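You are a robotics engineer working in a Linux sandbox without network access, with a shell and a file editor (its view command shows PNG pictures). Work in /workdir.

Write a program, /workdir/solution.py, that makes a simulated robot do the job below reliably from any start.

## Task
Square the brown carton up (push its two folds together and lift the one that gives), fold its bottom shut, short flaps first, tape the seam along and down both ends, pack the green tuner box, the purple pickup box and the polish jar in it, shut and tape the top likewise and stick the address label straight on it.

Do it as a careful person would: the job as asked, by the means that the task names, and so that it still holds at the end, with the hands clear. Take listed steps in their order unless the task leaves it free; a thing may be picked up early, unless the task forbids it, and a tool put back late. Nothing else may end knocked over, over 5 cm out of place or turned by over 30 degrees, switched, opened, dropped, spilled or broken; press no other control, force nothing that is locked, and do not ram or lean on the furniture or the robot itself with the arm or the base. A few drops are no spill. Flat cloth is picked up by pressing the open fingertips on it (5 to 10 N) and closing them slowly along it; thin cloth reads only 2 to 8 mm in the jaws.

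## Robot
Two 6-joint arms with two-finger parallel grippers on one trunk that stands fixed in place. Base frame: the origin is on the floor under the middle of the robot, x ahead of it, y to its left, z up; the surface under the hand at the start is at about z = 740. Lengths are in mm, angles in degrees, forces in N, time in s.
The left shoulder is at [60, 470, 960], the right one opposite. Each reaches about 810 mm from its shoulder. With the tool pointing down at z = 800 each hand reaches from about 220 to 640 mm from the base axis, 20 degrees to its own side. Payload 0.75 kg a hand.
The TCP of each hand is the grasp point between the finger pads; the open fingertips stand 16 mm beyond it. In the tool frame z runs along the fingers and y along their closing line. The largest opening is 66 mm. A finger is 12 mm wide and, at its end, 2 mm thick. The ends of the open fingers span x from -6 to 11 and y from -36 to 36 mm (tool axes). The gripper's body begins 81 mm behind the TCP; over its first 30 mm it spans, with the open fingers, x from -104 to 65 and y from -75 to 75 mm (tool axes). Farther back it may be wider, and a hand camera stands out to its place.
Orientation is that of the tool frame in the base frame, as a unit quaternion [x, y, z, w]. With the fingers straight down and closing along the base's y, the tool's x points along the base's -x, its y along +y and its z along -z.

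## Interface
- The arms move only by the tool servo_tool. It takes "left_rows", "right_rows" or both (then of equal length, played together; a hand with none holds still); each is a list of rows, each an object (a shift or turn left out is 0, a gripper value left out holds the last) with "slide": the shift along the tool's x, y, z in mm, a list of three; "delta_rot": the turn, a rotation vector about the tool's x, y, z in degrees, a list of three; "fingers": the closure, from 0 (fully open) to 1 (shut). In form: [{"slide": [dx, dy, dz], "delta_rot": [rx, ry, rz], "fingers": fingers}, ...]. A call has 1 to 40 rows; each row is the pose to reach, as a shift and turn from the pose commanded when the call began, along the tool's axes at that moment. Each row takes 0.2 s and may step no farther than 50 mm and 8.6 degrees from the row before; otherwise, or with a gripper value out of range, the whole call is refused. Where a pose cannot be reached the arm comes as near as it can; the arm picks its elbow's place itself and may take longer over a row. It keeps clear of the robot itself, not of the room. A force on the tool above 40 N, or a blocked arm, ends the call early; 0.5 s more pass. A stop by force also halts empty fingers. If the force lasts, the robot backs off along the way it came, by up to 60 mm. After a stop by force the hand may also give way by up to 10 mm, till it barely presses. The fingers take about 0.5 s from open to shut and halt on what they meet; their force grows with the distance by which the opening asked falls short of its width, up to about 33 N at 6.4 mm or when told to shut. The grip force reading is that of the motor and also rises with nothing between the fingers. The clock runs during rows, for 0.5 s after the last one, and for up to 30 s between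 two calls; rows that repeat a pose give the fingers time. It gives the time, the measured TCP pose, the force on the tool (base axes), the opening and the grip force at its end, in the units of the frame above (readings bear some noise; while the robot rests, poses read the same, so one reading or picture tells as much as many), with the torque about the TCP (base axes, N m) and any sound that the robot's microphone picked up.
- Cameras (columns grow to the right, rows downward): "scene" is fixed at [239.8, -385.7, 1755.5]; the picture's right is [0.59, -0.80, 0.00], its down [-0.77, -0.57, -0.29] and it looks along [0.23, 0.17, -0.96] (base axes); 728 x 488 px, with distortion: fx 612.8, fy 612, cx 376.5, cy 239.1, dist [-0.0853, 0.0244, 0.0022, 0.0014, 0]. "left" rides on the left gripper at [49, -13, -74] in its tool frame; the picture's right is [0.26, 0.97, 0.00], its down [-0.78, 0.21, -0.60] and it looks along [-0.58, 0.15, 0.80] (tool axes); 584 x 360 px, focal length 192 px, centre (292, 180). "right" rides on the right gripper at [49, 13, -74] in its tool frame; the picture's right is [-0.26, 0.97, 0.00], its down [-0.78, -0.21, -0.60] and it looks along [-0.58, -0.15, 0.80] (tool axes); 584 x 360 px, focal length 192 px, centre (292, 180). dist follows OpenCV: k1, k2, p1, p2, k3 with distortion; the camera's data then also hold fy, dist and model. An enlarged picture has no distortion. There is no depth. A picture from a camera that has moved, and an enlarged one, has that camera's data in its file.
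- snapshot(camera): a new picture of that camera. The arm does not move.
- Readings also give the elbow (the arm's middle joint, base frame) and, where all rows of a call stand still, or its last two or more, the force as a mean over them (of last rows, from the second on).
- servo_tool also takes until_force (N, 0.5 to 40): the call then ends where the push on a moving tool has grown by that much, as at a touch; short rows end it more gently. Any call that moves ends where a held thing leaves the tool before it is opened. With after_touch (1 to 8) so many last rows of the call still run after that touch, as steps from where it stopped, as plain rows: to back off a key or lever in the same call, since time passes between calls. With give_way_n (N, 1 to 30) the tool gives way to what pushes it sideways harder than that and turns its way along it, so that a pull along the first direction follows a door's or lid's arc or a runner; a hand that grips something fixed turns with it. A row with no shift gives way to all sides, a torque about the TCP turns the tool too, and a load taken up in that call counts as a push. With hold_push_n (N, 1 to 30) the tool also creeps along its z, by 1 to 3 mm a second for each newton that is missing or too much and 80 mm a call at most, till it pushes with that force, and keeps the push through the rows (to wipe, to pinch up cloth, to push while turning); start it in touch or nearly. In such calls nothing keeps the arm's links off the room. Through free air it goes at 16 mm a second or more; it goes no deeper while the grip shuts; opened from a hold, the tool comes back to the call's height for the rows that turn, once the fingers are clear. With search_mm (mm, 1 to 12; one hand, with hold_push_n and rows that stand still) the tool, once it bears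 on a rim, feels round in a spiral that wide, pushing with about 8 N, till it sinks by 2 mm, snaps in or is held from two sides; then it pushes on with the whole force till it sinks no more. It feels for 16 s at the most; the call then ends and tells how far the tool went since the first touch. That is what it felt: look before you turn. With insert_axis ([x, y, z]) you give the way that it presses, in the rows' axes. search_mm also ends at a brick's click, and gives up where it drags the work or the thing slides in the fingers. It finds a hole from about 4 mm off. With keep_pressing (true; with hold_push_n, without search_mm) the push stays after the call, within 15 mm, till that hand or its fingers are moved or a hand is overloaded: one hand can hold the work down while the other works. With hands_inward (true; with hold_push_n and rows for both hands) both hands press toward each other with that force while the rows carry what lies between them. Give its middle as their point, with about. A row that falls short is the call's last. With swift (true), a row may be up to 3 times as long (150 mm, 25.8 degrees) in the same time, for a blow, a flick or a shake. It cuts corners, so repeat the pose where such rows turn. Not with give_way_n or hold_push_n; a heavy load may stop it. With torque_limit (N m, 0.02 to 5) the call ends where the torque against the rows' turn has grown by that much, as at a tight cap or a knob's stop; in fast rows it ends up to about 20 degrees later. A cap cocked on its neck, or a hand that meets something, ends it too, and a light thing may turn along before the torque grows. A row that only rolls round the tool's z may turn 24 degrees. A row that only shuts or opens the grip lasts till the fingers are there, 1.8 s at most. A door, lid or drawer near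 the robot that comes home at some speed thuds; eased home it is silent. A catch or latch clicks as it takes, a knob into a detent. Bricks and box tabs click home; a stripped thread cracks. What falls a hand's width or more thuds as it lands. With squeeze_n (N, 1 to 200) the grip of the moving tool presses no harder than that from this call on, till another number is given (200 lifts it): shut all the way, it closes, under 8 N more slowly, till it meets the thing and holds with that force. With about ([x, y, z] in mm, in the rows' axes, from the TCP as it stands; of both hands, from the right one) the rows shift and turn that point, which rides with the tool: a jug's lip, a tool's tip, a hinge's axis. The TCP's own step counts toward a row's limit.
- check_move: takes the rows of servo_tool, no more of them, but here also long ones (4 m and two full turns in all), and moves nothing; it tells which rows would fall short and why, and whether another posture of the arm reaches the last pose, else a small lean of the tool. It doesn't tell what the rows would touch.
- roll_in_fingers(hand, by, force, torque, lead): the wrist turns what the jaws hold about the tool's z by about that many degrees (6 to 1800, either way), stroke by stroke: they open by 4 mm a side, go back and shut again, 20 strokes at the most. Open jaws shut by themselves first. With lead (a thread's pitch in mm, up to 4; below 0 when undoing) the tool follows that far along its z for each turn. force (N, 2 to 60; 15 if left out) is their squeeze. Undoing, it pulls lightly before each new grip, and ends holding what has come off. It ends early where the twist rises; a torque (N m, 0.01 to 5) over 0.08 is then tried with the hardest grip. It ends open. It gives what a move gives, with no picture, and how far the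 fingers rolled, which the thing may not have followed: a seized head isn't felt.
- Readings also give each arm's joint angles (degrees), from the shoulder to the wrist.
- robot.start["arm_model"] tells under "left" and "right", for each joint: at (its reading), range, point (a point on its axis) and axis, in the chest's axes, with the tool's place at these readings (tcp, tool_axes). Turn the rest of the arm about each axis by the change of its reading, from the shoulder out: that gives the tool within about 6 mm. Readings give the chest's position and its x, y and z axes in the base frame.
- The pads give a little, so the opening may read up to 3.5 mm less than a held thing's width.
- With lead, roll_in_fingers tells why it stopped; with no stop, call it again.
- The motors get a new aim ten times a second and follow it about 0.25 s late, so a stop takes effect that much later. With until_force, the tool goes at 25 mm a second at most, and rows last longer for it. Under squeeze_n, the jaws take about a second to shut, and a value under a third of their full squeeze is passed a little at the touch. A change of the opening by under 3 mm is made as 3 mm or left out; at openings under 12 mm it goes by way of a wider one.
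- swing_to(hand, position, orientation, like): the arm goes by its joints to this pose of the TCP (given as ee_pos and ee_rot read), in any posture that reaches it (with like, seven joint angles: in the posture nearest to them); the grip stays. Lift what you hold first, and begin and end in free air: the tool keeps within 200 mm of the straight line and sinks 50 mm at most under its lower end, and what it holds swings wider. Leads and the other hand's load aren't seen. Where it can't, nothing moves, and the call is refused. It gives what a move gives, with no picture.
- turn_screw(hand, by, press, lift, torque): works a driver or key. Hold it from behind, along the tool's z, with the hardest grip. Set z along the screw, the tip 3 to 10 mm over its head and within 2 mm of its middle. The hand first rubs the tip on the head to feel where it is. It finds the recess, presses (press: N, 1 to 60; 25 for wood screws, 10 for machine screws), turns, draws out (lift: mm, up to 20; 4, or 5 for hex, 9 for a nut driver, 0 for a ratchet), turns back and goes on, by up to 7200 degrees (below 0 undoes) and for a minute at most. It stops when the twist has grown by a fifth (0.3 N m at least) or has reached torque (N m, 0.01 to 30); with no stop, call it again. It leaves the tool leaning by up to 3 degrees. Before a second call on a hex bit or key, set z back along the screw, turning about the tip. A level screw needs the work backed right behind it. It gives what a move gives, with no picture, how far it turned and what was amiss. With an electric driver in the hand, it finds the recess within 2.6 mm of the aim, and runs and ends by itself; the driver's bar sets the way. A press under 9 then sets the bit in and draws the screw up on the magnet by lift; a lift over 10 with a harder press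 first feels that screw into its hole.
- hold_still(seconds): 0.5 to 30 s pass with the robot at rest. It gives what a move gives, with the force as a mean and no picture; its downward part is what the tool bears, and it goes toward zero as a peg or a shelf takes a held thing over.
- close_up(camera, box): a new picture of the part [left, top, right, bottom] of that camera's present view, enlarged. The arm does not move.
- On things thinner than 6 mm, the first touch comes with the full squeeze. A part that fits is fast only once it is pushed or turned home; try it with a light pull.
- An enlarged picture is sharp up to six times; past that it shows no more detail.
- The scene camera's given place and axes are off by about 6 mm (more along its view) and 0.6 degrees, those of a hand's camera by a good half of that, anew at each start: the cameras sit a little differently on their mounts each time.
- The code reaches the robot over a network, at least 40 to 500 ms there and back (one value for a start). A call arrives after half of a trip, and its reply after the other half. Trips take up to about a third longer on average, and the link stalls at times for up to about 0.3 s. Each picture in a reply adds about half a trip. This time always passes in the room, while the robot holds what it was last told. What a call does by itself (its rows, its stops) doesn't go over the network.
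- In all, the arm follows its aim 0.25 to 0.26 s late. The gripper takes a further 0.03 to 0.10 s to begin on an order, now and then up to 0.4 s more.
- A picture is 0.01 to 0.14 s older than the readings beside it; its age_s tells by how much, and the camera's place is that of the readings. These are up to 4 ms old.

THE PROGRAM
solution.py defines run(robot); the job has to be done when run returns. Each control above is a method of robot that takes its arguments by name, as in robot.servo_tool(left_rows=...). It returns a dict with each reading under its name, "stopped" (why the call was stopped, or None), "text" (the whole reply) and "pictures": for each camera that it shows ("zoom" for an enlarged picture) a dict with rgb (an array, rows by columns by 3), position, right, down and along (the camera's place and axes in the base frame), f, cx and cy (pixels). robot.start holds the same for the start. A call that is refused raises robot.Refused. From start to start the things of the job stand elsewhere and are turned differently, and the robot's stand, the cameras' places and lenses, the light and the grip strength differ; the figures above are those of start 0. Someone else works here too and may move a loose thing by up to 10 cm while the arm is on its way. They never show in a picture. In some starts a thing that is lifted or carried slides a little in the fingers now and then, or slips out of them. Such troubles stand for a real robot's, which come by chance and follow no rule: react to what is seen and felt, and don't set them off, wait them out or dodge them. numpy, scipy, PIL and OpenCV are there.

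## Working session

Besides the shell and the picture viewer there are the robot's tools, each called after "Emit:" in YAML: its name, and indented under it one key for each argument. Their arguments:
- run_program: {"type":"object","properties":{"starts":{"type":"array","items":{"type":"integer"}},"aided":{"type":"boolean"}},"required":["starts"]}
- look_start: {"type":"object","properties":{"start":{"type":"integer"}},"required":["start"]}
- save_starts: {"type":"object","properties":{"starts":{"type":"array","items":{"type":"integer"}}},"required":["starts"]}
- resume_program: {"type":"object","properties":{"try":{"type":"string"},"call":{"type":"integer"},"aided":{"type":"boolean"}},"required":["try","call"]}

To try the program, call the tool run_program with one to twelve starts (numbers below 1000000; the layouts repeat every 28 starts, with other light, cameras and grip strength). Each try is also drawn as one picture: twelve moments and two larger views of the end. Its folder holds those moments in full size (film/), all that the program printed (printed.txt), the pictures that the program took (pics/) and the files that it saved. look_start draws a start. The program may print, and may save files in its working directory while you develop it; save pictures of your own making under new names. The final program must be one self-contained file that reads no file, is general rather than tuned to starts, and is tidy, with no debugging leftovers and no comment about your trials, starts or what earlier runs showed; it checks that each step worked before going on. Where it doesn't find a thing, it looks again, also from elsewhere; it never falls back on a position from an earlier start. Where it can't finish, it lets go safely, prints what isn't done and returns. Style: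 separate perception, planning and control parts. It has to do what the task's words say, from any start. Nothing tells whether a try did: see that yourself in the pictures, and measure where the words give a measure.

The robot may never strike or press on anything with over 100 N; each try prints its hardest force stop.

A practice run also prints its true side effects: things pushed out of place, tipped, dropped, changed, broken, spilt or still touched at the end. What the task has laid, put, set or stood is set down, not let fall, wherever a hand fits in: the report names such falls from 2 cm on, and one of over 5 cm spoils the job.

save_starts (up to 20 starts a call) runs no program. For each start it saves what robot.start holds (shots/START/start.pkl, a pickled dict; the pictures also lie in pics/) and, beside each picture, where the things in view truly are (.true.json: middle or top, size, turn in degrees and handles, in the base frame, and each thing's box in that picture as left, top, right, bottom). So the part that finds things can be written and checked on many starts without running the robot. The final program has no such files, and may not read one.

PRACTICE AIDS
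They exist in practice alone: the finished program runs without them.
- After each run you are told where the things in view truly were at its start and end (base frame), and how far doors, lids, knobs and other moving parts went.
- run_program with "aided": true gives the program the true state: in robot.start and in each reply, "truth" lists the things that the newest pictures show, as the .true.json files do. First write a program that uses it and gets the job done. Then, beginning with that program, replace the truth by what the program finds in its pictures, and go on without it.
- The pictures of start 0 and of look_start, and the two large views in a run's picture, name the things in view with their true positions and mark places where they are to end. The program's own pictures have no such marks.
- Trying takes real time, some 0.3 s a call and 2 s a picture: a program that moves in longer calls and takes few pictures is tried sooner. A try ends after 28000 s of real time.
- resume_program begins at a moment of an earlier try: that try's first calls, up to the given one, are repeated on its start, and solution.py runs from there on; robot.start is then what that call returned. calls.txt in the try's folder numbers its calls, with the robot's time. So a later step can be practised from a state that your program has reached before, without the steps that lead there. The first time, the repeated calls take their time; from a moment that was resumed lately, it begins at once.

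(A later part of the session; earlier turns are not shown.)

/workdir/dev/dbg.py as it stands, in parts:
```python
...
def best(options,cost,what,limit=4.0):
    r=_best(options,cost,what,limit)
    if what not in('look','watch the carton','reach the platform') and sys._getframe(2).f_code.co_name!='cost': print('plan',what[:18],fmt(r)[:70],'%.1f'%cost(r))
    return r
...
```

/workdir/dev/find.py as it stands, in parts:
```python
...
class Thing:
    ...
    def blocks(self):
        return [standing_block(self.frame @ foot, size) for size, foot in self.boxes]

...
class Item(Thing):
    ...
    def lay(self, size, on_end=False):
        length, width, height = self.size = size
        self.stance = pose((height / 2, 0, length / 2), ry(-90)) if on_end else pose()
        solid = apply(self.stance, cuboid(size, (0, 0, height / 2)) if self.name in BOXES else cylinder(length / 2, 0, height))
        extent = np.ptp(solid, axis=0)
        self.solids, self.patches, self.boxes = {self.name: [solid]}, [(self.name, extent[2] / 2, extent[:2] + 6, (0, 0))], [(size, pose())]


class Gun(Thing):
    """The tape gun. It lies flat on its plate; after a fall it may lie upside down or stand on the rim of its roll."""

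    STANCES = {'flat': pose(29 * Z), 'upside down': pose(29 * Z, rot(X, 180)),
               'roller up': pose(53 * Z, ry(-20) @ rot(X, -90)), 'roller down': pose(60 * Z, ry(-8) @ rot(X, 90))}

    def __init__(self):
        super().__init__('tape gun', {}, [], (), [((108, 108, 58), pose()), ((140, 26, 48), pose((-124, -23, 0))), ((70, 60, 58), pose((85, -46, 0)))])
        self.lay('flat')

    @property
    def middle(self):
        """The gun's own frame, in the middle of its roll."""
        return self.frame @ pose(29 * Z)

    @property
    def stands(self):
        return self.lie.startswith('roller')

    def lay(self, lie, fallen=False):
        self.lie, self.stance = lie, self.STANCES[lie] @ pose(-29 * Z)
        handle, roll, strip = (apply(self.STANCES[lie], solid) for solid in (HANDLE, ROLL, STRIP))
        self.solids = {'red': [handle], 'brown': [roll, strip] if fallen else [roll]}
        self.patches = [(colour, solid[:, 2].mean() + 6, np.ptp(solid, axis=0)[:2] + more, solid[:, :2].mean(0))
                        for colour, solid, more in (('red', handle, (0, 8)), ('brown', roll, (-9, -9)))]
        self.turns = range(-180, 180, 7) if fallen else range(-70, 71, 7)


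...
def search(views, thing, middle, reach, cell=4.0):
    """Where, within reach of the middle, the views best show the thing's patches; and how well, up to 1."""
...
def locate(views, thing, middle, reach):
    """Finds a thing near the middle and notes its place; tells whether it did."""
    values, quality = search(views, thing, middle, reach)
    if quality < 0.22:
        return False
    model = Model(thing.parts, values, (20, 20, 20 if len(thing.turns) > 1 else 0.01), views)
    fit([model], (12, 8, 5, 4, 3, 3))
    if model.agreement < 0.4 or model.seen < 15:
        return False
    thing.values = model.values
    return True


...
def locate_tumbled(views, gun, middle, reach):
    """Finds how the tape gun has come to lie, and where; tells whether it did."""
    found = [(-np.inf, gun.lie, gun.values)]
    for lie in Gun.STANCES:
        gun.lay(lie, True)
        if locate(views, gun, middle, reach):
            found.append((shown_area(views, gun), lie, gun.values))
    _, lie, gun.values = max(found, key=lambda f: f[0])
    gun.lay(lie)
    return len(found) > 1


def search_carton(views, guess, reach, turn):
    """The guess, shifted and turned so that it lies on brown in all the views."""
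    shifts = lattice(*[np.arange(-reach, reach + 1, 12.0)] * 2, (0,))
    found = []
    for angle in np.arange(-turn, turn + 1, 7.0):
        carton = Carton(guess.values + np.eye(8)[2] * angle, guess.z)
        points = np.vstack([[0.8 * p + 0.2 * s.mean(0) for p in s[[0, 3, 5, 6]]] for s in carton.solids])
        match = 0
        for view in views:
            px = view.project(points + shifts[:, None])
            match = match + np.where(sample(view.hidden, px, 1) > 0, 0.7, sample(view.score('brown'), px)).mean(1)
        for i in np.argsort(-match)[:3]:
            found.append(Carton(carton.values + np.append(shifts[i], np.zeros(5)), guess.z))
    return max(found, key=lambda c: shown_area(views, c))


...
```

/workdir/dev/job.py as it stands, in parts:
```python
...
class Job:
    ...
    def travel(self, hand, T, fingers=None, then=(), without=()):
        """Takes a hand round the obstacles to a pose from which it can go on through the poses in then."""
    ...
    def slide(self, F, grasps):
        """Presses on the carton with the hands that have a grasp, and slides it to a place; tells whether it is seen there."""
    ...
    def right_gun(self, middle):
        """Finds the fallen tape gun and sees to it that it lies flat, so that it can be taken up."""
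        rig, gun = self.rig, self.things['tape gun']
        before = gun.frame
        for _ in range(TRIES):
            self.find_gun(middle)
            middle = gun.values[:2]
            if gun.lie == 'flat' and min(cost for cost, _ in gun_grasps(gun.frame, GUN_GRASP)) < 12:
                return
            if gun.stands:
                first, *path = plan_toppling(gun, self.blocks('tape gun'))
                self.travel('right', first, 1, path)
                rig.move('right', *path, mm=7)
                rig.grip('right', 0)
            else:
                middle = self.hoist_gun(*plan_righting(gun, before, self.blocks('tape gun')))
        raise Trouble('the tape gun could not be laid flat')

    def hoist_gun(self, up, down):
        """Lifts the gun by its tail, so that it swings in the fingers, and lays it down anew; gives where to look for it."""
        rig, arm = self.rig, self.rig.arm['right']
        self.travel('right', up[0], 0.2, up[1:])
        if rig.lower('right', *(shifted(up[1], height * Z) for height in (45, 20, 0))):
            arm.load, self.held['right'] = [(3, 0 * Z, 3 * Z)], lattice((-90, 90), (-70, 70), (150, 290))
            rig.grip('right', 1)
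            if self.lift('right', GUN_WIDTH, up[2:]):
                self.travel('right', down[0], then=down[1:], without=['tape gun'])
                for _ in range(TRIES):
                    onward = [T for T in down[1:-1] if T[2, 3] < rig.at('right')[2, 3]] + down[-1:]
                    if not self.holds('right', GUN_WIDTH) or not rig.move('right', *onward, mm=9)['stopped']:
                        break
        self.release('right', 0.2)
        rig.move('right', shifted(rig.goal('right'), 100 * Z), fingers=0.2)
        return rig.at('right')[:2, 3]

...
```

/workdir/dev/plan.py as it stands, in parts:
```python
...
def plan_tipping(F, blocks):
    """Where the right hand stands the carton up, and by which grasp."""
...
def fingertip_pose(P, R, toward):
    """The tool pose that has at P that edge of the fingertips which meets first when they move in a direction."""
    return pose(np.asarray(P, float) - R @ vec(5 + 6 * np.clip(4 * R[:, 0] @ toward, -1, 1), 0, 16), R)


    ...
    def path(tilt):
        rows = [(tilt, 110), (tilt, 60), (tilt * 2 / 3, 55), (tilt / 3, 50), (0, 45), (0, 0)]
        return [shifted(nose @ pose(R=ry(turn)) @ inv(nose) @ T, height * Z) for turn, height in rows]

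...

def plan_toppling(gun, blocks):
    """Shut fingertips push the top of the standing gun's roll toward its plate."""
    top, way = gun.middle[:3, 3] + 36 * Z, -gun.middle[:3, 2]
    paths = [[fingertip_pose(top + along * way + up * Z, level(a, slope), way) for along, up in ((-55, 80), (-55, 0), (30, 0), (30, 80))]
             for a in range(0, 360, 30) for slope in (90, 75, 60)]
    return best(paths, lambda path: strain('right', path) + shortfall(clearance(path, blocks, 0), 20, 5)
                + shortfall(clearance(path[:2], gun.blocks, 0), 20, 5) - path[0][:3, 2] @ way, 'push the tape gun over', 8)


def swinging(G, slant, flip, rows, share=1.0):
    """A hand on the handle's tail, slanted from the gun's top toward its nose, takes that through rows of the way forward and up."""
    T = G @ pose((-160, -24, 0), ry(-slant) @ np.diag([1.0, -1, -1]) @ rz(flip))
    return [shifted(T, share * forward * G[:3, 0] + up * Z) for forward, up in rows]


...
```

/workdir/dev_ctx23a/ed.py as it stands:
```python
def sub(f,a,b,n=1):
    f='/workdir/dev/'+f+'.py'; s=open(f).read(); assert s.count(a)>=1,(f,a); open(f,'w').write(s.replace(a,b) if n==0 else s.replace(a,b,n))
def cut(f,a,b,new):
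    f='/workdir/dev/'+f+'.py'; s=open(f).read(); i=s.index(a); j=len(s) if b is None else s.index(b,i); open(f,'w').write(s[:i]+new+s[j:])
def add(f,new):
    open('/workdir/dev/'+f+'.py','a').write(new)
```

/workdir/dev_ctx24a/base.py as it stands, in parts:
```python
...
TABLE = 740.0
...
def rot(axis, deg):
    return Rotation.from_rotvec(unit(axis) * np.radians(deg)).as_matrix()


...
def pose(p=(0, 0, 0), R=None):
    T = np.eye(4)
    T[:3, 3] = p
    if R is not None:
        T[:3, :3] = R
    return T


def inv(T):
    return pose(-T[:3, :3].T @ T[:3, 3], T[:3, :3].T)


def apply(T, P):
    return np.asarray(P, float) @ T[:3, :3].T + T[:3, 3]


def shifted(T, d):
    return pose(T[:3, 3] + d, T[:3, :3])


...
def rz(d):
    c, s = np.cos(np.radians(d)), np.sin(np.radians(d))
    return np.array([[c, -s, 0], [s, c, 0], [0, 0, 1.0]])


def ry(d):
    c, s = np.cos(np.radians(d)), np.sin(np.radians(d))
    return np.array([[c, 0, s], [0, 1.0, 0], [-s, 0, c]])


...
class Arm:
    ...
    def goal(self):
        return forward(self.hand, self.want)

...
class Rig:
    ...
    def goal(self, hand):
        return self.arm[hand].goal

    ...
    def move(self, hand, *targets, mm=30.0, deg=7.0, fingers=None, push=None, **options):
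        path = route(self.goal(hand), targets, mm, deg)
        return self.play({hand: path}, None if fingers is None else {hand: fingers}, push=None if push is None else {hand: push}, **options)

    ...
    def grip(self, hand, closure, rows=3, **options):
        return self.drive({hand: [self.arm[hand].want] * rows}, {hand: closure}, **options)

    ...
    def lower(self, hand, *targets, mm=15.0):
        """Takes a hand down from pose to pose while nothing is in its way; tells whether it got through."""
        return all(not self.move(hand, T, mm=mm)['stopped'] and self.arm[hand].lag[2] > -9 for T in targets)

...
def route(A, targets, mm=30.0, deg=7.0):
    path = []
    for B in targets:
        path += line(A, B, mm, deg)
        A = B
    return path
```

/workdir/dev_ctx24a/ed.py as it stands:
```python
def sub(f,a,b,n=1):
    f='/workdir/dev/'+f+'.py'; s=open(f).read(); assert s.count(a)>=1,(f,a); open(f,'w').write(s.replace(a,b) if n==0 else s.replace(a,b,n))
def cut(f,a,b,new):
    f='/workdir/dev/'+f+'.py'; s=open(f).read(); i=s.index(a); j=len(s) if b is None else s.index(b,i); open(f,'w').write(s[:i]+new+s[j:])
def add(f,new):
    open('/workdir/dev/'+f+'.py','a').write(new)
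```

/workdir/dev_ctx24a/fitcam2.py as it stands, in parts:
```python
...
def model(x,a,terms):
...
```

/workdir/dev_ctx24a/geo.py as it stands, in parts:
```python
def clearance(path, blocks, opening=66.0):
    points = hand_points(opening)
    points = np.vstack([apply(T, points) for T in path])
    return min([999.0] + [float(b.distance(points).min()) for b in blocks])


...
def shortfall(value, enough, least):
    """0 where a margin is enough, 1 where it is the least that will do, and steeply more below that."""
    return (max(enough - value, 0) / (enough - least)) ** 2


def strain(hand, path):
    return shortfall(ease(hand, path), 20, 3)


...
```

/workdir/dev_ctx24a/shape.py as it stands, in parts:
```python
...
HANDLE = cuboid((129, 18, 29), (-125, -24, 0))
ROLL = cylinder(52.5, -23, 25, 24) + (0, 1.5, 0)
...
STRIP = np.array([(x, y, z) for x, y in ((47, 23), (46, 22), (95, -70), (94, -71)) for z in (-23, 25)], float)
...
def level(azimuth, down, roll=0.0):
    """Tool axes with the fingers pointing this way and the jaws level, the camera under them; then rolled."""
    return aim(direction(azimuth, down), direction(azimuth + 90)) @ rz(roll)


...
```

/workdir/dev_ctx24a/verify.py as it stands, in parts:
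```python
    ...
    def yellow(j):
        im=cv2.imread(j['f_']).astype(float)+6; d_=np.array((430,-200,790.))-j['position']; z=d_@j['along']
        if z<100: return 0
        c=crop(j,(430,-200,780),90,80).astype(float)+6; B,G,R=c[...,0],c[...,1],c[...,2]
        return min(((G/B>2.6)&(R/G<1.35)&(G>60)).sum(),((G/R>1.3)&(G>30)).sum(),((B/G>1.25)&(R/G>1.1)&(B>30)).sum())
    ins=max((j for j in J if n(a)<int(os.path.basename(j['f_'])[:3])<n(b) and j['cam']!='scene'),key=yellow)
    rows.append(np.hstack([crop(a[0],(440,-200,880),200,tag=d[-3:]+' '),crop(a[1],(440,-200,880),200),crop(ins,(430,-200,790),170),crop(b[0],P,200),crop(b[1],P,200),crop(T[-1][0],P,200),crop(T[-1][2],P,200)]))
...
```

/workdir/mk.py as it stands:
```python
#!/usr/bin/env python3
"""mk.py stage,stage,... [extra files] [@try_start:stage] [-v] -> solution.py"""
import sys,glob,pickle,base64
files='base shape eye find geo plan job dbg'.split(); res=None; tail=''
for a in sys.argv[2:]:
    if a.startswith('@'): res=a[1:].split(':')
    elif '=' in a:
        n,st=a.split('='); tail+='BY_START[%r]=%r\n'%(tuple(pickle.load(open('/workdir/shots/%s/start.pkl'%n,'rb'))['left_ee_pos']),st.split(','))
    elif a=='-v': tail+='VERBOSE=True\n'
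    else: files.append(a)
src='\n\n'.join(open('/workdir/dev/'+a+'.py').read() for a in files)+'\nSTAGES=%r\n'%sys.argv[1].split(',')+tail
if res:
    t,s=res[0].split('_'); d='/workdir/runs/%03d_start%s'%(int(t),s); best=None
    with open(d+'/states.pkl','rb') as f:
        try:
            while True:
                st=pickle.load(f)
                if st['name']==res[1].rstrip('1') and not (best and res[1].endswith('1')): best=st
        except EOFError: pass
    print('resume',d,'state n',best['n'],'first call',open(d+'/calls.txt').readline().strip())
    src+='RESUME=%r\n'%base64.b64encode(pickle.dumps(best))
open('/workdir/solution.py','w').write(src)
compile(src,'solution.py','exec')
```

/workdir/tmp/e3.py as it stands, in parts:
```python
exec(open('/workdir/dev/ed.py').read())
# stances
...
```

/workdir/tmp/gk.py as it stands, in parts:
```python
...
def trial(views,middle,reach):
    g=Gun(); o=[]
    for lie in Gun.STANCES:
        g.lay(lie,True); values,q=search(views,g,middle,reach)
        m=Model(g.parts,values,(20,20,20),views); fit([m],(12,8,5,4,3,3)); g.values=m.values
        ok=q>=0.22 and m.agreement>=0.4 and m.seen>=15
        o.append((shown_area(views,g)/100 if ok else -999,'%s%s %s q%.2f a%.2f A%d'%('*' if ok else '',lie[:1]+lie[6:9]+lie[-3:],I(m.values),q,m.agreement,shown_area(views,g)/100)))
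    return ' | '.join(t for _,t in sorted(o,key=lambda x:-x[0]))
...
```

View /workdir/tmp/m.jpg

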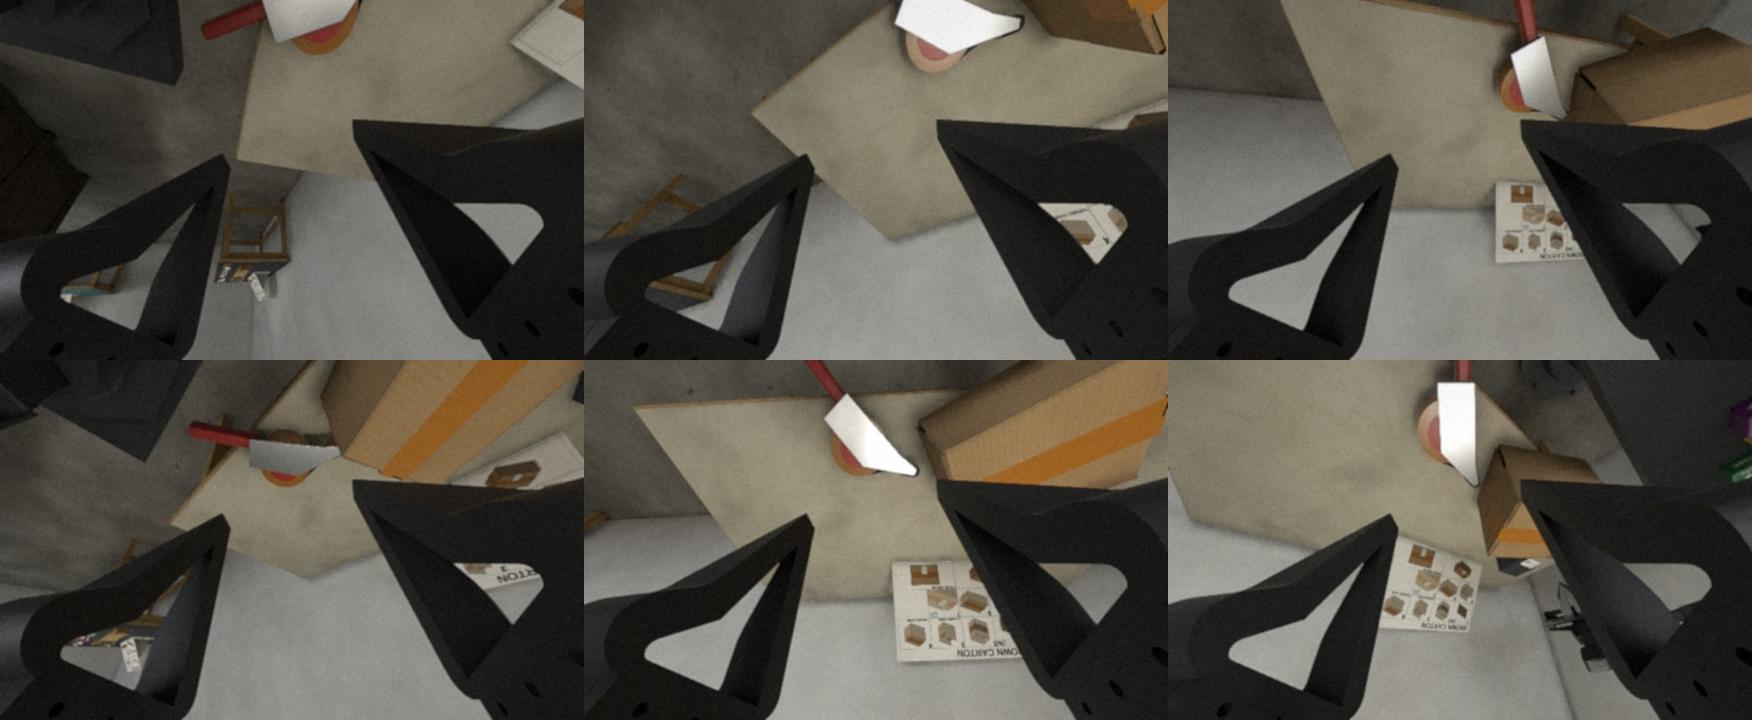

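```bash
cd /workdir; python3 - <<'E'
exec(open('/workdir/dev/ed.py').read())
sub('find',"""               'roller up': pose(53 * Z, ry(-20) @ rot(X, -90)), 'roller down': pose(60 * Z, ry(-8) @ rot(X, 90))}""",
"""               'roller up': pose(53 * Z, ry(-20) @ rot(X, -90)), 'roller down': pose(60 * Z, ry(-8) @ rot(X, 90)),
               'roller up, handle over the edge': pose(53 * Z, ry(-33) @ rot(X, -90))}""")
sub('find',"""        handle, roll, strip = (apply(self.STANCES[lie], solid) for solid in (HANDLE, ROLL, STRIP))
        self.solids = {'red': [handle], 'brown': [roll, strip] if fallen else [roll]}
""","""        covered = lie == 'upside down'
        handle, roll, strip = (apply(self.STANCES[lie], solid) for solid in (HANDLE, ROLL[ROLL[:, 1] > 0] if covered else ROLL, STRIP))
        self.solids = {'red': [handle], 'brown': [roll, strip] if fallen and not covered else [roll]}
""")
sub('find',"""notes its place; tells whether it did.\"\"\"
    values, quality = search(views, thing, middle, reach)
    if quality < 0.22:
        return False""","""notes its place; tells how well it matches, or 0 where it isn't found.\"\"\"
    values, quality = search(views, thing, middle, reach)
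    if quality < 0.22:
        return 0""")
sub('find',"""        return False
    thing.values = model.values
    return True
""","""        return 0
    thing.values = model.values
    return model.agreement
""")
cut('find',"    found = [(-np.inf, gun.lie, gun.values)]","def search_carton","""    found = [(0.01, gun.lie, gun.values)]
    for lie in Gun.STANCES:
        gun.lay(lie, True)
        found.append((locate(views, gun, middle, reach), lie, gun.values))
    match, lie, gun.values = max(found, key=lambda f: f[0])
    gun.lay(lie)
    return match > 0.01


""")
cut('plan',"def plan_toppling(","def swinging(",'''def plan_toppling(gun, blocks):
    """Shut fingertips push the top of the standing gun's roll toward its plate, and rise with it so that it doesn't slide."""
    middle, way = gun.middle[:3, 3], -gun.middle[:3, 2]
    rows = ((-55, 110), (-55, 8), (-25, 26), (5, 44), (42, 48), (42, 120))
    paths = [[fingertip_pose(middle + along * way + up * Z, level(a, slope), way) for along, up in rows]
             for a in range(0, 360, 30) for slope in (90, 75, 60)]
    return best(paths, lambda path: strain('right', path) + shortfall(clearance(path, blocks, 0), 20, 5)
                + shortfall(clearance(path[:2], gun.blocks, 0), 20, 5) - path[0][:3, 2] @ way, 'push the tape gun over', 8)


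''')
E
grep -n "locate(" dev/*.py | grep -v "^dev/x[a-c]" | cut -c1-170; grep -n "^def fingertip_pose" -A8 dev/plan.py; ./all.sh; sed -i "s/o.append((shown_area(views,g)\/100 if ok else -999/o.append((m.agreement if ok else -999+m.agreement/" tmp/gk.py; python3 dev/t9.py "
exec(open('/workdir/tmp/gk.py').read())
table([('110_start313',[0,1,2,3]),('110_start317',[0,1,2,3,4]),('110_start319',[0,1]),('110_start318',[0,1,2]),('112_start269',[0,1,2,3,4,5,6,7,8,10,11,12,13])])
" | cut -c1-190
```

```text
dev/dbg.py:56:def locate(views,thing,middle,reach):
dev/dbg.py:57:    ok=_locate(views,thing,middle,reach)
dev/find.py:114:def locate(views, thing, middle, reach):
dev/find.py:152:        if locate(views, box, middle, 60):
dev/find.py:163:        found.append((locate(views, gun, middle, reach), lie, gun.values))
dev/job.py:85:            if locate(views[-1:], thing, middle, reach) or locate(views + [self.sight.view('scene')], thing, middle, reach):
dev/job.py:100:        if locate([self.sight.view(hand)], thing, thing.values[:2], 30):
dev/job.py:118:        found = [self.things[name] for name, region in regions.items() if locate(views, self.things[name], *region)]
dev/job.py:982:            if not locate([self.look_at('left', apply(feeder.frame, ON_FEEDER[:3, 3]), 240)], feeder, feeder.values[:2], 30):
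dev/xd.py:12:def locate(views,thing,middle,reach): return _locate(views,thing,middle,reach)
175:def fingertip_pose(P, R, toward):
176-    """The tool pose that has at P that edge of the fingertips which meets first when they move in a direction."""
177-    return pose(np.asarray(P, float) - R @ vec(5 + 6 * np.clip(4 * R[:, 0] @ toward, -1, 1), 0, 16), R)
178-
179-
180-def reaching(U, point, way, toward=-Z):
181-    """A hand with its fingertips at a point of the frame U; way gives the fingers' azimuth, their slope and their roll."""
182-    return U @ fingertip_pose(point, level(*way), toward)
183-
313 0 [484.0, -401.0, 769.0] -56.0 180 > *u doown 510,-426,-56 q0.73 a0.71 A296 | flat 369,-219,125 q0.38 a0.35 A134 | r doown 391,-212,128 q0.41 a0.32 A353 | r up up 486,-429,-75 q0.44 a0.2
313 1 [484.0, -401.0, 769.0] -56.0 180 > *u doown 509,-426,-56 q0.70 a0.62 A274 | flat 506,-428,-78 q0.37 a0.23 A-85 | r updge 482,-433,-87 q0.38 a0.21 A-16 | r up up 485,-428,-75 q0.45 a0.1
313 2 [495.0, -438.0, 769.0] 8.0 0 > *flat 544,-412,10 q0.65 a0.86 A504 | *u doown 299,-454,-171 q0.39 a0.47 A-163 | r doown 545,-430,13 q0.47 a0.32 A174 | r up up 547,-428,14 q0.45 a0.32 A1
313 3 [495.0, -438.0, 769.0] 8.0 0 > *flat 543,-413,10 q0.67 a0.83 A739 | *u doown 551,-462,9 q0.36 a0.46 A-53 | r up up 545,-428,15 q0.50 a0.21 A246 | r updge 547,-437,14 q0.46 a0.21 A174 |
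317 0 [543.0, -742.0, 769.0] -36.0 0 > *flat 568,-759,-35 q0.66 a0.91 A817 | *u doown 538,-801,-37 q0.37 a0.52 A-13 | r doown 550,-781,-33 q0.57 a0.34 A276 | r up up 553,-781,-34 q0.53 a0.26
317 1 [543.0, -742.0, 769.0] -36.0 0 > *flat 568,-759,-35 q0.63 a0.84 A787 | *u doown 540,-800,-36 q0.37 a0.51 A17 | r up up 554,-780,-34 q0.46 a0.28 A246 | r doown 554,-774,-33 q0.48 a0.27 
317 2 [473.0, -587.0, 769.0] 11.0 0 > *flat 500,-574,12 q0.69 a0.88 A705 | *u doown 255,-622,-170 q0.41 a0.50 A-150 | r doown 500,-593,16 q0.52 a0.30 A219 | r up up 500,-585,18 q0.50 a0.28 A
317 3 [473.0, -587.0, 769.0] 11.0 0 > *flat 499,-574,12 q0.71 a0.90 A809 | r doown 501,-594,16 q0.56 a0.28 A256 | u doown 499,-574,33 q0.40 a0.28 A264 | r updge 497,-576,28 q0.52 a0.25 A381 
317 4 [228.0, -429.0, 767.0] 104.0 118 > *flat 221,-403,-46 q0.26 a0.44 A66 | r updge 223,-385,-1 q0.32 a0.28 A54 | u doown 229,-347,16 q0.31 a0.28 A54 | r up up 227,-387,-19 q0.33 a0.19 A46
319 0 [261.0, -313.0, 769.0] -67.0 1 > *flat 285,-345,-66 q0.65 a0.80 A677 | *u doown 235,-364,-68 q0.35 a0.46 A-18 | r doown 263,-353,-65 q0.47 a0.20 A209 | r up up 264,-350,-65 q0.49 a0.20
319 1 [261.0, -313.0, 769.0] -67.0 1 > *flat 284,-346,-66 q0.61 a0.80 A634 | *u doown 239,-365,-67 q0.33 a0.46 A-181 | r doown 262,-352,-66 q0.44 a0.25 A205 | r updge 262,-354,-70 q0.42 a0.2
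318 0 [497.0, -479.0, 769.0] -54.0 180 > *u doown 509,-513,-56 q0.64 a0.71 A370 | flat 367,-309,126 q0.43 a0.34 A698 | r up up 485,-521,-76 q0.42 a0.24 A0 | r doown 391,-296,127 q0.35 a0.22 
318 1 [497.0, -479.0, 769.0] -54.0 180 > *u doown 510,-514,-55 q0.61 a0.70 A363 | flat 506,-515,-76 q0.40 a0.25 A23 | r up up 485,-521,-76 q0.45 a0.21 A33 | r updge 488,-530,-54 q0.32 a0.12 
318 2 [725.0, -445.0, 769.0] -23.0 180 > *u doown 754,-466,-23 q0.58 a0.76 A353 | *flat 525,-371,158 q0.39 a0.50 A596 | r up up 730,-479,-43 q0.44 a0.32 A13 | r doown 771,-290,33 q0.38 a0.15
269 0 [359.0, -587.0, 781.0] -8.0 90 > r updge 280,-506,112 q0.34 a0.14 A0 | r doown 286,-503,112 q0.36 a0.13 A-14 | flat 365,-599,-49 q0.47 a0.12 A173 | r up up 352,-582,-39 q0.50 a0.12 A16
269 1 [359.0, -587.0, 781.0] -8.0 90 > *r updge 390,-593,-8 q0.36 a0.69 A720 | *r up up 391,-593,-12 q0.33 a0.46 A651 | *r doown 389,-591,-8 q0.36 a0.41 A480 | flat 392,-610,-31 q0.44 a0.26 
269 2 [359.0, -587.0, 781.0] -8.0 90 > *r updge 391,-592,-8 q0.38 a0.68 A561 | *r doown 389,-588,-5 q0.34 a0.40 A379 | flat 397,-602,-26 q0.35 a0.19 A270 | u doown 336,-555,-13 q0.26 a0.15 A
269 3 [355.0, -568.0, 781.0] 4.0 90 > flat 390,-574,-15 q0.34 a0.22 A273 | u doown 208,-453,137 q0.26 a0.18 A-51 | r doown 220,-414,107 q0.41 a0.12 A-107 | r updge 234,-434,106 q0.41 a0.10 A
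269 4 [355.0, -568.0, 781.0] 4.0 90 > *r updge 386,-567,3 q0.34 a0.71 A678 | *r doown 384,-565,3 q0.35 a0.42 A462 | flat 392,-584,-22 q0.42 a0.27 A392 | u doown 375,-631,-22 q0.25 a0.24 A-7 
269 5 [355.0, -568.0, 781.0] 4.0 90 > *r updge 387,-565,4 q0.38 a0.66 A576 | *r up up 386,-566,2 q0.31 a0.41 A460 | *r doown 385,-561,6 q0.34 a0.40 A399 | flat 393,-578,-18 q0.35 a0.22 A308 
269 6 [355.0, -611.0, 781.0] -22.0 90 > *r updge 383,-624,-23 q0.42 a0.69 A577 | flat 386,-634,-40 q0.42 a0.22 A264 | u doown 203,-474,138 q0.32 a0.21 A4 | r up up 237,-440,112 q0.37 a0.11 A
269 7 [355.0, -611.0, 781.0] -22.0 90 > *r updge 383,-625,-22 q0.38 a0.66 A768 | *r up up 383,-625,-26 q0.35 a0.46 A729 | r doown 383,-623,-24 q0.40 a0.37 A508 | flat 383,-644,-44 q0.48 a0.2
269 8 [355.0, -611.0, 781.0] -22.0 90 > *r updge 384,-624,-22 q0.43 a0.69 A568 | *r doown 383,-620,-20 q0.37 a0.42 A381 | flat 391,-640,-41 q0.38 a0.16 A264 | u doown 341,-580,-15 q0.27 a0.1
269 10 [362.0, -570.0, 781.0] 6.0 90 > *r updge 393,-568,5 q0.34 a0.72 A675 | *r doown 391,-565,4 q0.35 a0.40 A464 | flat 401,-589,-21 q0.41 a0.31 A368 | u doown 384,-634,-21 q0.26 a0.23 A-1
269 11 [362.0, -570.0, 781.0] 6.0 90 > *r updge 394,-566,6 q0.37 a0.69 A626 | r doown 392,-562,8 q0.34 a0.38 A424 | flat 401,-579,-16 q0.36 a0.22 A347 | u doown 336,-544,-6 q0.24 a0.13 A55 |
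269 12 [342.0, -465.0, 767.0] 37.0 174 > u doown 373,-450,35 q0.37 a0.38 A2 | flat 246,-593,-106 q0.27 a0.08 A-513 | r up up 222,-345,100 q0.31 a0.07 A-283 | r updge 217,-410,107 q0.32 a0.06
269 13 [342.0, -465.0, 767.0] 37.0 174 > u doown 373,-451,34 q0.43 a0.39 A1 | flat 339,-416,34 q0.27 a0.16 A-446 | r doown 352,-466,20 q0.35 a0.15 A-252 | r updge 367,-468,20 q0.38 a0.10 A-2
```

```bash
cd /workdir; ./mk.py survey,x_drop xd @108_269:close_flaps
```

```text
resume /workdir/runs/108_start269 state n 241 first call 1 3.2 s servo_tool
```

Emit:
resume_program:
  try: "108_start269"
  call: 311
  aided: true

```text
start 269: the program ran to its end; ended at 626 s after 55 calls; force stops 0; side effects: pc pickup is still touched; pc tuners is still touched; pc polish is still touched; picture: runs/113_start269/film.png
truly, at the start (base frame, mm): brown carton middle [484.0, -185.0, 742.0], turned -91.0 degrees; green tuner box middle [493.0, 34.0, 757.0], turned -144.0 degrees; brown carton inside top [440.0, -184.0, 828.0], turned -91.0 degrees; purple pickup box middle [368.0, 47.0, 759.0], turned 74.0 degrees; polish jar middle [376.0, 154.0, 761.0], turned -52.0 degrees; address label middle [585.0, 106.0, 815.0], turned -91.0 degrees; brown carton back bottom flap middle [387.0, -353.0, 752.0], turned to 0.0 degrees (shut 90.0, open 0.0); brown carton back wall middle [481.0, -354.0, 752.0], turned to 178.0 degrees (shut 90.0, open 0.0); brown carton right bottom flap middle [391.0, -388.0, 745.0], turned to -0.0 degrees (shut 90.0, open 0.0); brown carton front bottom flap middle [391.0, -183.0, 742.0], turned to 0.0 degrees (shut 90.0, open 0.0); brown carton left bottom flap middle [395.0, -148.0, 749.0], turned to 0.0 degrees (shut 90.0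, open 0.0); brown carton back top flap middle [575.0, -356.0, 752.0], turned to 0.0 degrees (shut 90.0, open 0.0); brown carton left wall middle [485.0, -149.0, 749.0], turned to 2.0 degrees (shut 90.0, open 0.0); brown carton front top flap middle [578.0, -186.0, 742.0], turned to 0.0 degrees (shut 90.0, open 0.0); brown carton left top flap middle [575.0, -151.0, 749.0], turned to 0.0 degrees (shut 90.0, open 0.0); red tape gun middle [487.0, -597.0, 769.0], turned 7.0 degrees
truly, at the end (base frame, mm): brown carton middle [295.0, -225.0, 876.0], turned -64.0 degrees; green tuner box middle [11.0, 79.0, 850.0], turned 3.0 degrees; brown carton inside top [373.0, -187.0, 921.0], turned -64.0 degrees; purple pickup box middle [8.0, -83.0, 852.0], turned 0.0 degrees; polish jar middle [9.0, -3.0, 854.0], turned -69.0 degrees; address label middle [585.0, 106.0, 815.0], turned -91.0 degrees; brown carton back bottom flap middle [410.0, -163.0, 927.0], turned to 90.3 degrees (shut 90.0, open 0.0); brown carton left bottom flap middle [339.0, -113.0, 923.0], turned to 90.0 degrees (shut 90.0, open 0.0); brown carton back wall middle [448.0, -144.0, 876.0], turned to 88.2 degrees (shut 90.0, open 0.0); brown carton front bottom flap middle [333.0, -206.0, 927.0], turned to 90.2 degrees (shut 90.0, open 0.0); brown carton right bottom flap middle [404.0, -256.0, 923.0], turned to 90.0 degrees (shut 90.0, open 0.0); brown carton left wall middle [319.0, -75.0, 876.0], turned to 91.8 degrees (shut 90.0, open 0.0); brown carton right wall middle [425.0, -294.0, 876.0], turned to 91.8 degrees (shut 90.0, open 0.0); brown carton back top flap middle [447.0, -145.0, 783.0], turned to 1.9 degrees (shut 90.0, open 0.0); brown carton left top flap middle [319.0, -75.0, 787.0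], turned to 0.8 degrees (shut 90.0, open 0.0); brown carton front top flap middle [294.0, -225.0, 783.0], turned to -0.4 degrees (shut 90.0, open 0.0)
truly, parts that move: brown carton back bottom flap turns from 90 (shut) to 0 (open) degrees: 0 at the start, 0 to 90.3 on the way, 90.3 at the end; brown carton back wall turns from 90 (shut) to 0 (open) degrees: 178 at the start, 88.2 to 178 on the way, 88.2 at the end; brown carton right bottom flap turns from 90 (shut) to 0 (open) degrees: -0 at the start, -0 to 90 on the way, 90 at the end; brown carton front bottom flap turns from 90 (shut) to 0 (open) degrees: 0 at the start, 0 to 90.2 on the way, 90.2 at the end; brown carton left bottom flap turns from 90 (shut) to 0 (open) degrees: 0 at the start, 0 to 90 on the way, 90 at the end; brown carton back top flap turns from 90 (shut) to 0 (open) degrees: 0 at the start, 0 to 1.9 on the way, 1.9 at the end; brown carton left wall turns from 90 (shut) to 0 (open) degrees: 2 at the start, 2 to 91.8 on the way, 91.8 at the end; brown carton front top flap turns from 90 (shut) to 0 (open) degrees: 0 at the start, -0.4 to 0 on the way, -0.4 at the end
FAILED x_right Trouble('the tape gun is not to be seen')
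```

```bash
cd /workdir; cut -c1-220 runs/113_start269/log.txt
```

```text
   tumbled False cpu 1
   GUN seen #251 flat 519,-583,8 handle 398,-624,769 | true [359.0, -587.0, 781.0] -8.0 90 [[273.0, -576.0, 743.0]] OLD
   tumbled True cpu 1
   GUN seen #259 roller up, handle over the edge 390,-593,-8 handle 273,-577,745 | true [359.0, -587.0, 781.0] -8.0 90 [[273.0, -576.0, 743.0]] OLD
   tumbled True cpu 1
   GUN seen #267 roller up, handle over the edge 390,-592,-8 handle 274,-576,745 | true [359.0, -587.0, 781.0] -8.0 90 [[273.0, -576.0, 743.0]] 
plan push the tape gun  (398,-528,916 398,-528,814 394,-558,832 390,-588,850 385,-624,854 385, -0.5
   tumbled False cpu 1
   GUN seen #279 roller up, handle over the edge 390,-592,-8 handle 274,-576,745 | true [346.0, -637.0, 781.0] -33.0 90 [[273.0, -588.0, 743.0]] OLD
   tumbled False cpu 1
   GUN seen #287 roller up, handle over the edge 390,-592,-8 handle 274,-576,745 | true [346.0, -637.0, 781.0] -33.0 90 [[273.0, -588.0, 743.0]] OLD
   tumbled False cpu 1
   GUN seen #295 roller up, handle over the edge 390,-592,-8 handle 274,-576,745 | true [346.0, -637.0, 781.0] -33.0 90 [[273.0, -588.0, 743.0]] OLD
FAILED x_right #295 Trouble('the tape gun is not to be seen') find_gun:2451 < right_gun:2458 < x_right:3069 < run:2926
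     ~ end C 295,-225,876 y-64.0 t90; wall 91; Blrfb 90,90,90,90; Tlrfb 0,-,0,1
[end] #296 t=625 | L 411,-131,1012 lag 0,1,4 F -1,1,-1 w 0 q 47,56,26,53,67,-66 | R 428,-710,1084 lag 0,-2,2 F -9,9,-8 w 66
```

```bash
cd /workdir; python3 - <<'E'
exec(open('/workdir/dev/ed.py').read())
cut('plan',"def plan_toppling(","def swinging(",'''def plan_tipping(gun, blocks):
    """A hand comes down on the standing gun's handle, tips the gun toward its plate, and draws back once that has gone over."""
    G = gun.middle
    side = -G[:3, 2]
    edge = pose((*(G[:3, 3] + 29 * side)[:2], TABLE), np.column_stack([np.cross(side, Z), side, Z]))

    def path(slant, flip, tip):
        T = pose(apply(G, (-92, -24, 0)), edge[:3, :3] @ ry(slant) @ np.diag([1.0, -1, -1]) @ rz(flip))
        tipped = [shifted(edge @ pose(R=rot(X, -angle)) @ inv(edge) @ T, angle / 4 * Z) for angle in np.linspace(0, tip, 5)]
        return [shifted(T, -90 * T[:3, 2])] + tipped + [shifted(tipped[-1], -90 * tipped[-1][:3, 2])]

    def cost(option):
        poses = path(*option)
        return (strain('right', route(poses[0], poses[1:], 40)) + shortfall(clearance(poses, blocks, 66), 10, 2)
                + shortfall(clearance(poses[:2], gun.blocks[:1], 66), 10, 2) + abs(option[0]) / 50 + (50 - option[2]) / 15)

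    return path(*best(itertools.product(range(-30, 31, 15), (0, 180), (50, 42)), cost, 'tip the tape gun over', 12))


''')
cut('job',"                first, *path = plan_toppling(","            else:\n                middle = self.hoist_gun","""                middle = self.tip_gun(*plan_tipping(gun, self.blocks('tape gun')))
""")
sub('job',"    def hoist_gun(self, up, down):",'''    def tip_gun(self, over, on, *path):
        """Tips the standing gun over by its handle; gives where to look for it."""
        rig = self.rig
        self.travel('right', over, 0, (on, *path))
        if rig.lower('right', shifted(on, -30 * on[:3, 2]), on):
            rig.grip('right', 1)
            rig.move('right', *path[:-1], mm=8, deg=3)
            rig.grip('right', 0)
        rig.move('right', shifted(rig.goal('right'), -90 * rig.goal('right')[:3, 2]), mm=15)
        return self.things['tape gun'].values[:2]

    def hoist_gun(self, up, down):''')
sub('job',"""            middle = gun.values[:2]
            if gun.lie == 'flat' and""","""            if gun.lie == 'flat' and""")
sub('find',"""    for lie in Gun.STANCES:
        gun.lay(lie, True)
        found.append((locate(views, gun, middle, reach), lie, gun.values))
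""","""    for lie, share in itertools.product(Gun.STANCES, (1, 0.5)):
        gun.lay(lie, True)
        found.append((locate(views, gun, middle, share * reach), lie, gun.values))
""")
E
head -14 dev/base.py; grep -n "^def clearance" -A12 dev/geo.py; grep -n "    def lower" -A14 dev/base.py; grep -n "itertools" dev/*.py | grep -v "^dev/x" | cut -c1-100 | head
```

```text
import copy
import re
from itertools import accumulate

import numpy as np
import cv2
from scipy.optimize import least_squares
from scipy.spatial.transform import Rotation

HANDS = ('left', 'right')
SIDE = {'left': 1.0, 'right': -1.0}
TABLE = 740.0
X, Y, Z = np.eye(3)

1:def clearance(path, blocks, opening=66.0):
2-    points = hand_points(opening)
3-    points = np.vstack([apply(T, points) for T in path])
4-    return min([999.0] + [float(b.distance(points).min()) for b in blocks])
5-
6-
7-def ease(hand, path, flip=0):
8-    """How far, in degrees, an arm stays from its limits, its own body and a straight wrist along a path; below 0: out of reach."""
9-    first = postures(hand, path[0])
10-    qs = follow(hand, path, first[flip]) if first else None
11-    if qs is None or min(margin(q) for q in qs) < 0.5:
12-        return -99.0
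13-    points = np.vstack([apply(T, hand_points()) for T in path])
363:    def lower(self, hand, *targets, mm=15.0):
364-        """Takes a hand down from pose to pose while nothing is in its way; tells whether it got through."""
365-        return all(not self.move(hand, T, mm=mm)['stopped'] and self.arm[hand].lag[2] > -9 for T in targets)
366-
367-    def trim(self, hand):
368-        """In free air: takes what the arm still lags, as under a load, into its later orders."""
369-        arm = self.arm[hand]
370-        arm.bias = np.clip(arm.bias + arm.want - arm.q, -6, 6)
371-
372-
373-def route(A, targets, mm=30.0, deg=7.0):
374-    path = []
375-    for B in targets:
376-        path += line(A, B, mm, deg)
377-        A = B
dev/base.py:3:from itertools import accumulate
dev/find.py:161:    for lie, share in itertools.product(Gun.STANCES, (1, 0.5)):
dev/plan.py:414:    return path(*best(itertools.product(range(-30, 31, 15), (0, 180), (50, 42)), cos
```

```bash
cd /workdir; sed -i 's/itertools\.product/product/' dev/find.py dev/plan.py; sed -i 's/^from itertools import accumulate/from itertools import accumulate, product/' dev/base.py; grep -n "product\b" dev/{base,shape,eye,find,geo,plan,job}.py | cut -c1-90; ./mk.py survey,x_drop xd @108_269:close_flaps; python3 dev/t9.py "
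for lie,v in [('roller up, handle over the edge',(390,-592,-8)),('roller up',(500,-550,10)),('roller down',(500,-550,10)),('roller down',(420,-600,-40)),('roller up',(600,-450,40))]:
    g=Gun(); g.lay(lie); g.values=vec(*v)
    try:
        p=plan_tipping(g,[]); print(lie,v,[I(T[:3,3]) for T in p],I(100*p[-1][:3,2]))
    except Trouble as e: print(lie,v,e)
"
```

```text
dev/base.py:3:from itertools import accumulate, product
dev/find.py:161:    for lie, share in product(Gun.STANCES, (1, 0.5)):
dev/plan.py:414:    return path(*best(product(range(-30, 31, 15), (0, 180), (50, 42)), cos
resume /workdir/runs/108_start269 state n 241 first call 1 3.2 s servo_tool
plan tip the tape gun o (15 0 50) 1.3
roller up, handle over the edge (390, -592, -8) ['278,-576,850', '301,-579,763', '300,-585,772', '299,-592,779', '298,-599,785', '297,-607,790', '264,-670,845'] 36,70,-62
plan tip the tape gun o (0 0 50) 0.0
roller up (500, -550, 10) ['407,-566,874', '407,-566,784', '409,-577,792', '410,-587,798', '412,-599,802', '414,-610,803', '426,-678,861'] -13,75,-64
plan tip the tape gun o (-15 180 50) 0.8
roller down (500, -550, 10) ['391,-569,850', '414,-565,763', '413,-560,772', '411,-553,780', '410,-545,786', '409,-537,790', '374,-476,846'] 38,-68,-62
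plan tip the tape gun o (-15 180 50) 0.7
roller down (420, -600, -40) ['335,-529,850', '353,-544,763', '356,-539,772', '361,-534,780', '366,-528,786', '371,-522,790', '396,-456,846'] -28,-73,-62
plan tip the tape gun o (30 0 42) 1.3
roller up (600, -450, 40) ['493,-540,862', '527,-511,784', '533,-517,791', '539,-524,797', '545,-532,801', '551,-539,803', '550,-608,861'] 1,77,-64
```

Emit:
resume_program:
  try: "108_start269"
  call: 311
  aided: true

```text
start 269: the program ran to its end; ended at 635 s after 65 calls; force stops 0; side effects: pc pickup is still touched; pc tuners is still touched; pc polish is still touched; picture: runs/114_start269/film.png
truly, at the start (base frame, mm): brown carton middle [484.0, -185.0, 742.0], turned -91.0 degrees; green tuner box middle [493.0, 34.0, 757.0], turned -144.0 degrees; brown carton inside top [440.0, -184.0, 828.0], turned -91.0 degrees; purple pickup box middle [368.0, 47.0, 759.0], turned 74.0 degrees; polish jar middle [376.0, 154.0, 761.0], turned -52.0 degrees; address label middle [585.0, 106.0, 815.0], turned -91.0 degrees; brown carton back bottom flap middle [387.0, -353.0, 752.0], turned to 0.0 degrees (shut 90.0, open 0.0); brown carton back wall middle [481.0, -354.0, 752.0], turned to 178.0 degrees (shut 90.0, open 0.0); brown carton right bottom flap middle [391.0, -388.0, 745.0], turned to -0.0 degrees (shut 90.0, open 0.0); brown carton front bottom flap middle [391.0, -183.0, 742.0], turned to 0.0 degrees (shut 90.0, open 0.0); brown carton left bottom flap middle [395.0, -148.0, 749.0], turned to 0.0 degrees (shut 90.0, open 0.0); brown carton back top flap middle [575.0, -356.0, 752.0], turned to 0.0 degrees (shut 90.0, open 0.0); brown carton left wall middle [485.0, -149.0, 749.0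], turned to 2.0 degrees (shut 90.0, open 0.0); brown carton front top flap middle [578.0, -186.0, 742.0], turned to 0.0 degrees (shut 90.0, open 0.0); brown carton left top flap middle [575.0, -151.0, 749.0], turned to 0.0 degrees (shut 90.0, open 0.0); red tape gun middle [487.0, -597.0, 769.0], turned 7.0 degrees
truly, at the end (base frame, mm): brown carton middle [295.0, -225.0, 876.0], turned -64.0 degrees; green tuner box middle [11.0, 79.0, 850.0], turned 3.0 degrees; brown carton inside top [373.0, -187.0, 921.0], turned -64.0 degrees; purple pickup box middle [8.0, -83.0, 852.0], turned 0.0 degrees; polish jar middle [9.0, -3.0, 854.0], turned -69.0 degrees; address label middle [585.0, 106.0, 815.0], turned -91.0 degrees; brown carton back bottom flap middle [410.0, -163.0, 927.0], turned to 90.3 degrees (shut 90.0, open 0.0); brown carton left bottom flap middle [339.0, -113.0, 923.0], turned to 90.0 degrees (shut 90.0, open 0.0); red tape gun middle [482.0, -598.0, 769.0], turned 7.0 degrees; brown carton back wall middle [448.0, -144.0, 876.0], turned to 88.2 degrees (shut 90.0, open 0.0); brown carton front bottom flap middle [333.0, -206.0, 927.0], turned to 90.2 degrees (shut 90.0, open 0.0); brown carton left wall middle [319.0, -75.0, 876.0], turned to 91.8 degrees (shut 90.0, open 0.0); brown carton back top flap middle [447.0, -145.0, 783.0], turned to 1.9 degrees (shut 90.0, open 0.0); brown carton left top flap middle [319.0, -75.0, 787.0], turned to 0.8 degrees (shut 90.0, open 0.0); brown carton front top flap middle [294.0, -225.0, 783.0], turned to -0.4 degrees (shut 90.0, open 0.0); brown carton right top flap middle [424.0, -294.0, 787.0], turned to -0.2 degrees (shut 90.0, open 0.0)
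truly, parts that move: brown carton back bottom flap turns from 90 (shut) to 0 (open) degrees: 0 at the start, 0 to 90.3 on the way, 90.3 at the end; brown carton back wall turns from 90 (shut) to 0 (open) degrees: 178 at the start, 88.2 to 178 on the way, 88.2 at the end; brown carton right bottom flap turns from 90 (shut) to 0 (open) degrees: -0 at the start, -0 to 90 on the way, 90 at the end; brown carton front bottom flap turns from 90 (shut) to 0 (open) degrees: 0 at the start, 0 to 90.2 on the way, 90.2 at the end; brown carton left bottom flap turns from 90 (shut) to 0 (open) degrees: 0 at the start, 0 to 90 on the way, 90 at the end; brown carton back top flap turns from 90 (shut) to 0 (open) degrees: 0 at the start, 0 to 1.9 on the way, 1.9 at the end; brown carton left wall turns from 90 (shut) to 0 (open) degrees: 2 at the start, 2 to 91.8 on the way, 91.8 at the end; brown carton front top flap turns from 90 (shut) to 0 (open) degrees: 0 at the start, -0.4 to 0 on the way, -0.4 at the end
```

```bash
cd /workdir; cut -c1-220 runs/114_start269/log.txt
```

```text
   tumbled True cpu 2
   GUN seen #251 roller up, handle over the edge 389,-591,-8 handle 273,-576,745 | true [359.0, -587.0, 781.0] -8.0 90 [[273.0, -576.0, 743.0]] OLD
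   tumbled True cpu 2
   GUN seen #259 roller up, handle over the edge 391,-592,-8 handle 274,-576,745 | true [359.0, -587.0, 781.0] -8.0 90 [[273.0, -576.0, 743.0]] 
plan tip the tape gun o (15 0 50) 1.3
   tumbled True cpu 2
   GUN seen #274 flat 370,-660,-19 handle 244,-642,769 | true [336.0, -656.0, 769.0] -20.0 0 [[242.0, -640.0, 769.0]] OLD
   tumbled True cpu 2
   GUN seen #282 flat 370,-659,-19 handle 244,-641,769 | true [336.0, -656.0, 769.0] -20.0 0 [[242.0, -640.0, 769.0]] 
   GUN RIGHTED #283 flat 370,-659,-19 handle 244,-641,769 | true [336.0, -656.0, 769.0] -20.0 0 [[242.0, -640.0, 769.0]] 
plan reach the tape gun (1.03 287,-654,766) 1.0
   note 287 right hand out of reach, approached as far as the arm can: row 1 (row 1: the arm would meet the robot's body; short by 8.0 mm and 0.0 degrees)
[BLOCKED] #287 t=607 | R 300,-653,794 lag 0,0,0 F -1,-1,4 w 53
plan reach the tape gun (0.973 290,-655,766) 1.0
plan reach the tape gun (0.00121 443,-617,766) 0.0
plan lay the tape gun d 42 0.1
[put] #302 t=634 | R 451,-616,812 lag 2,1,2 F 3,-2,-7 w 53
   GUN HOME 2,1 #305 flat 518,-585,7 handle 397,-624,769 | true [482.0, -598.0, 769.0] 7.0 0 [[391.0, -626.0, 769.0]] 
     ~ x_right done #306 t=634 cpu 10: C 295,-225,876 y-64.0 t90; wall 91; Blrfb 90,-,90,90; Tlrfb 0,0,0,1
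```

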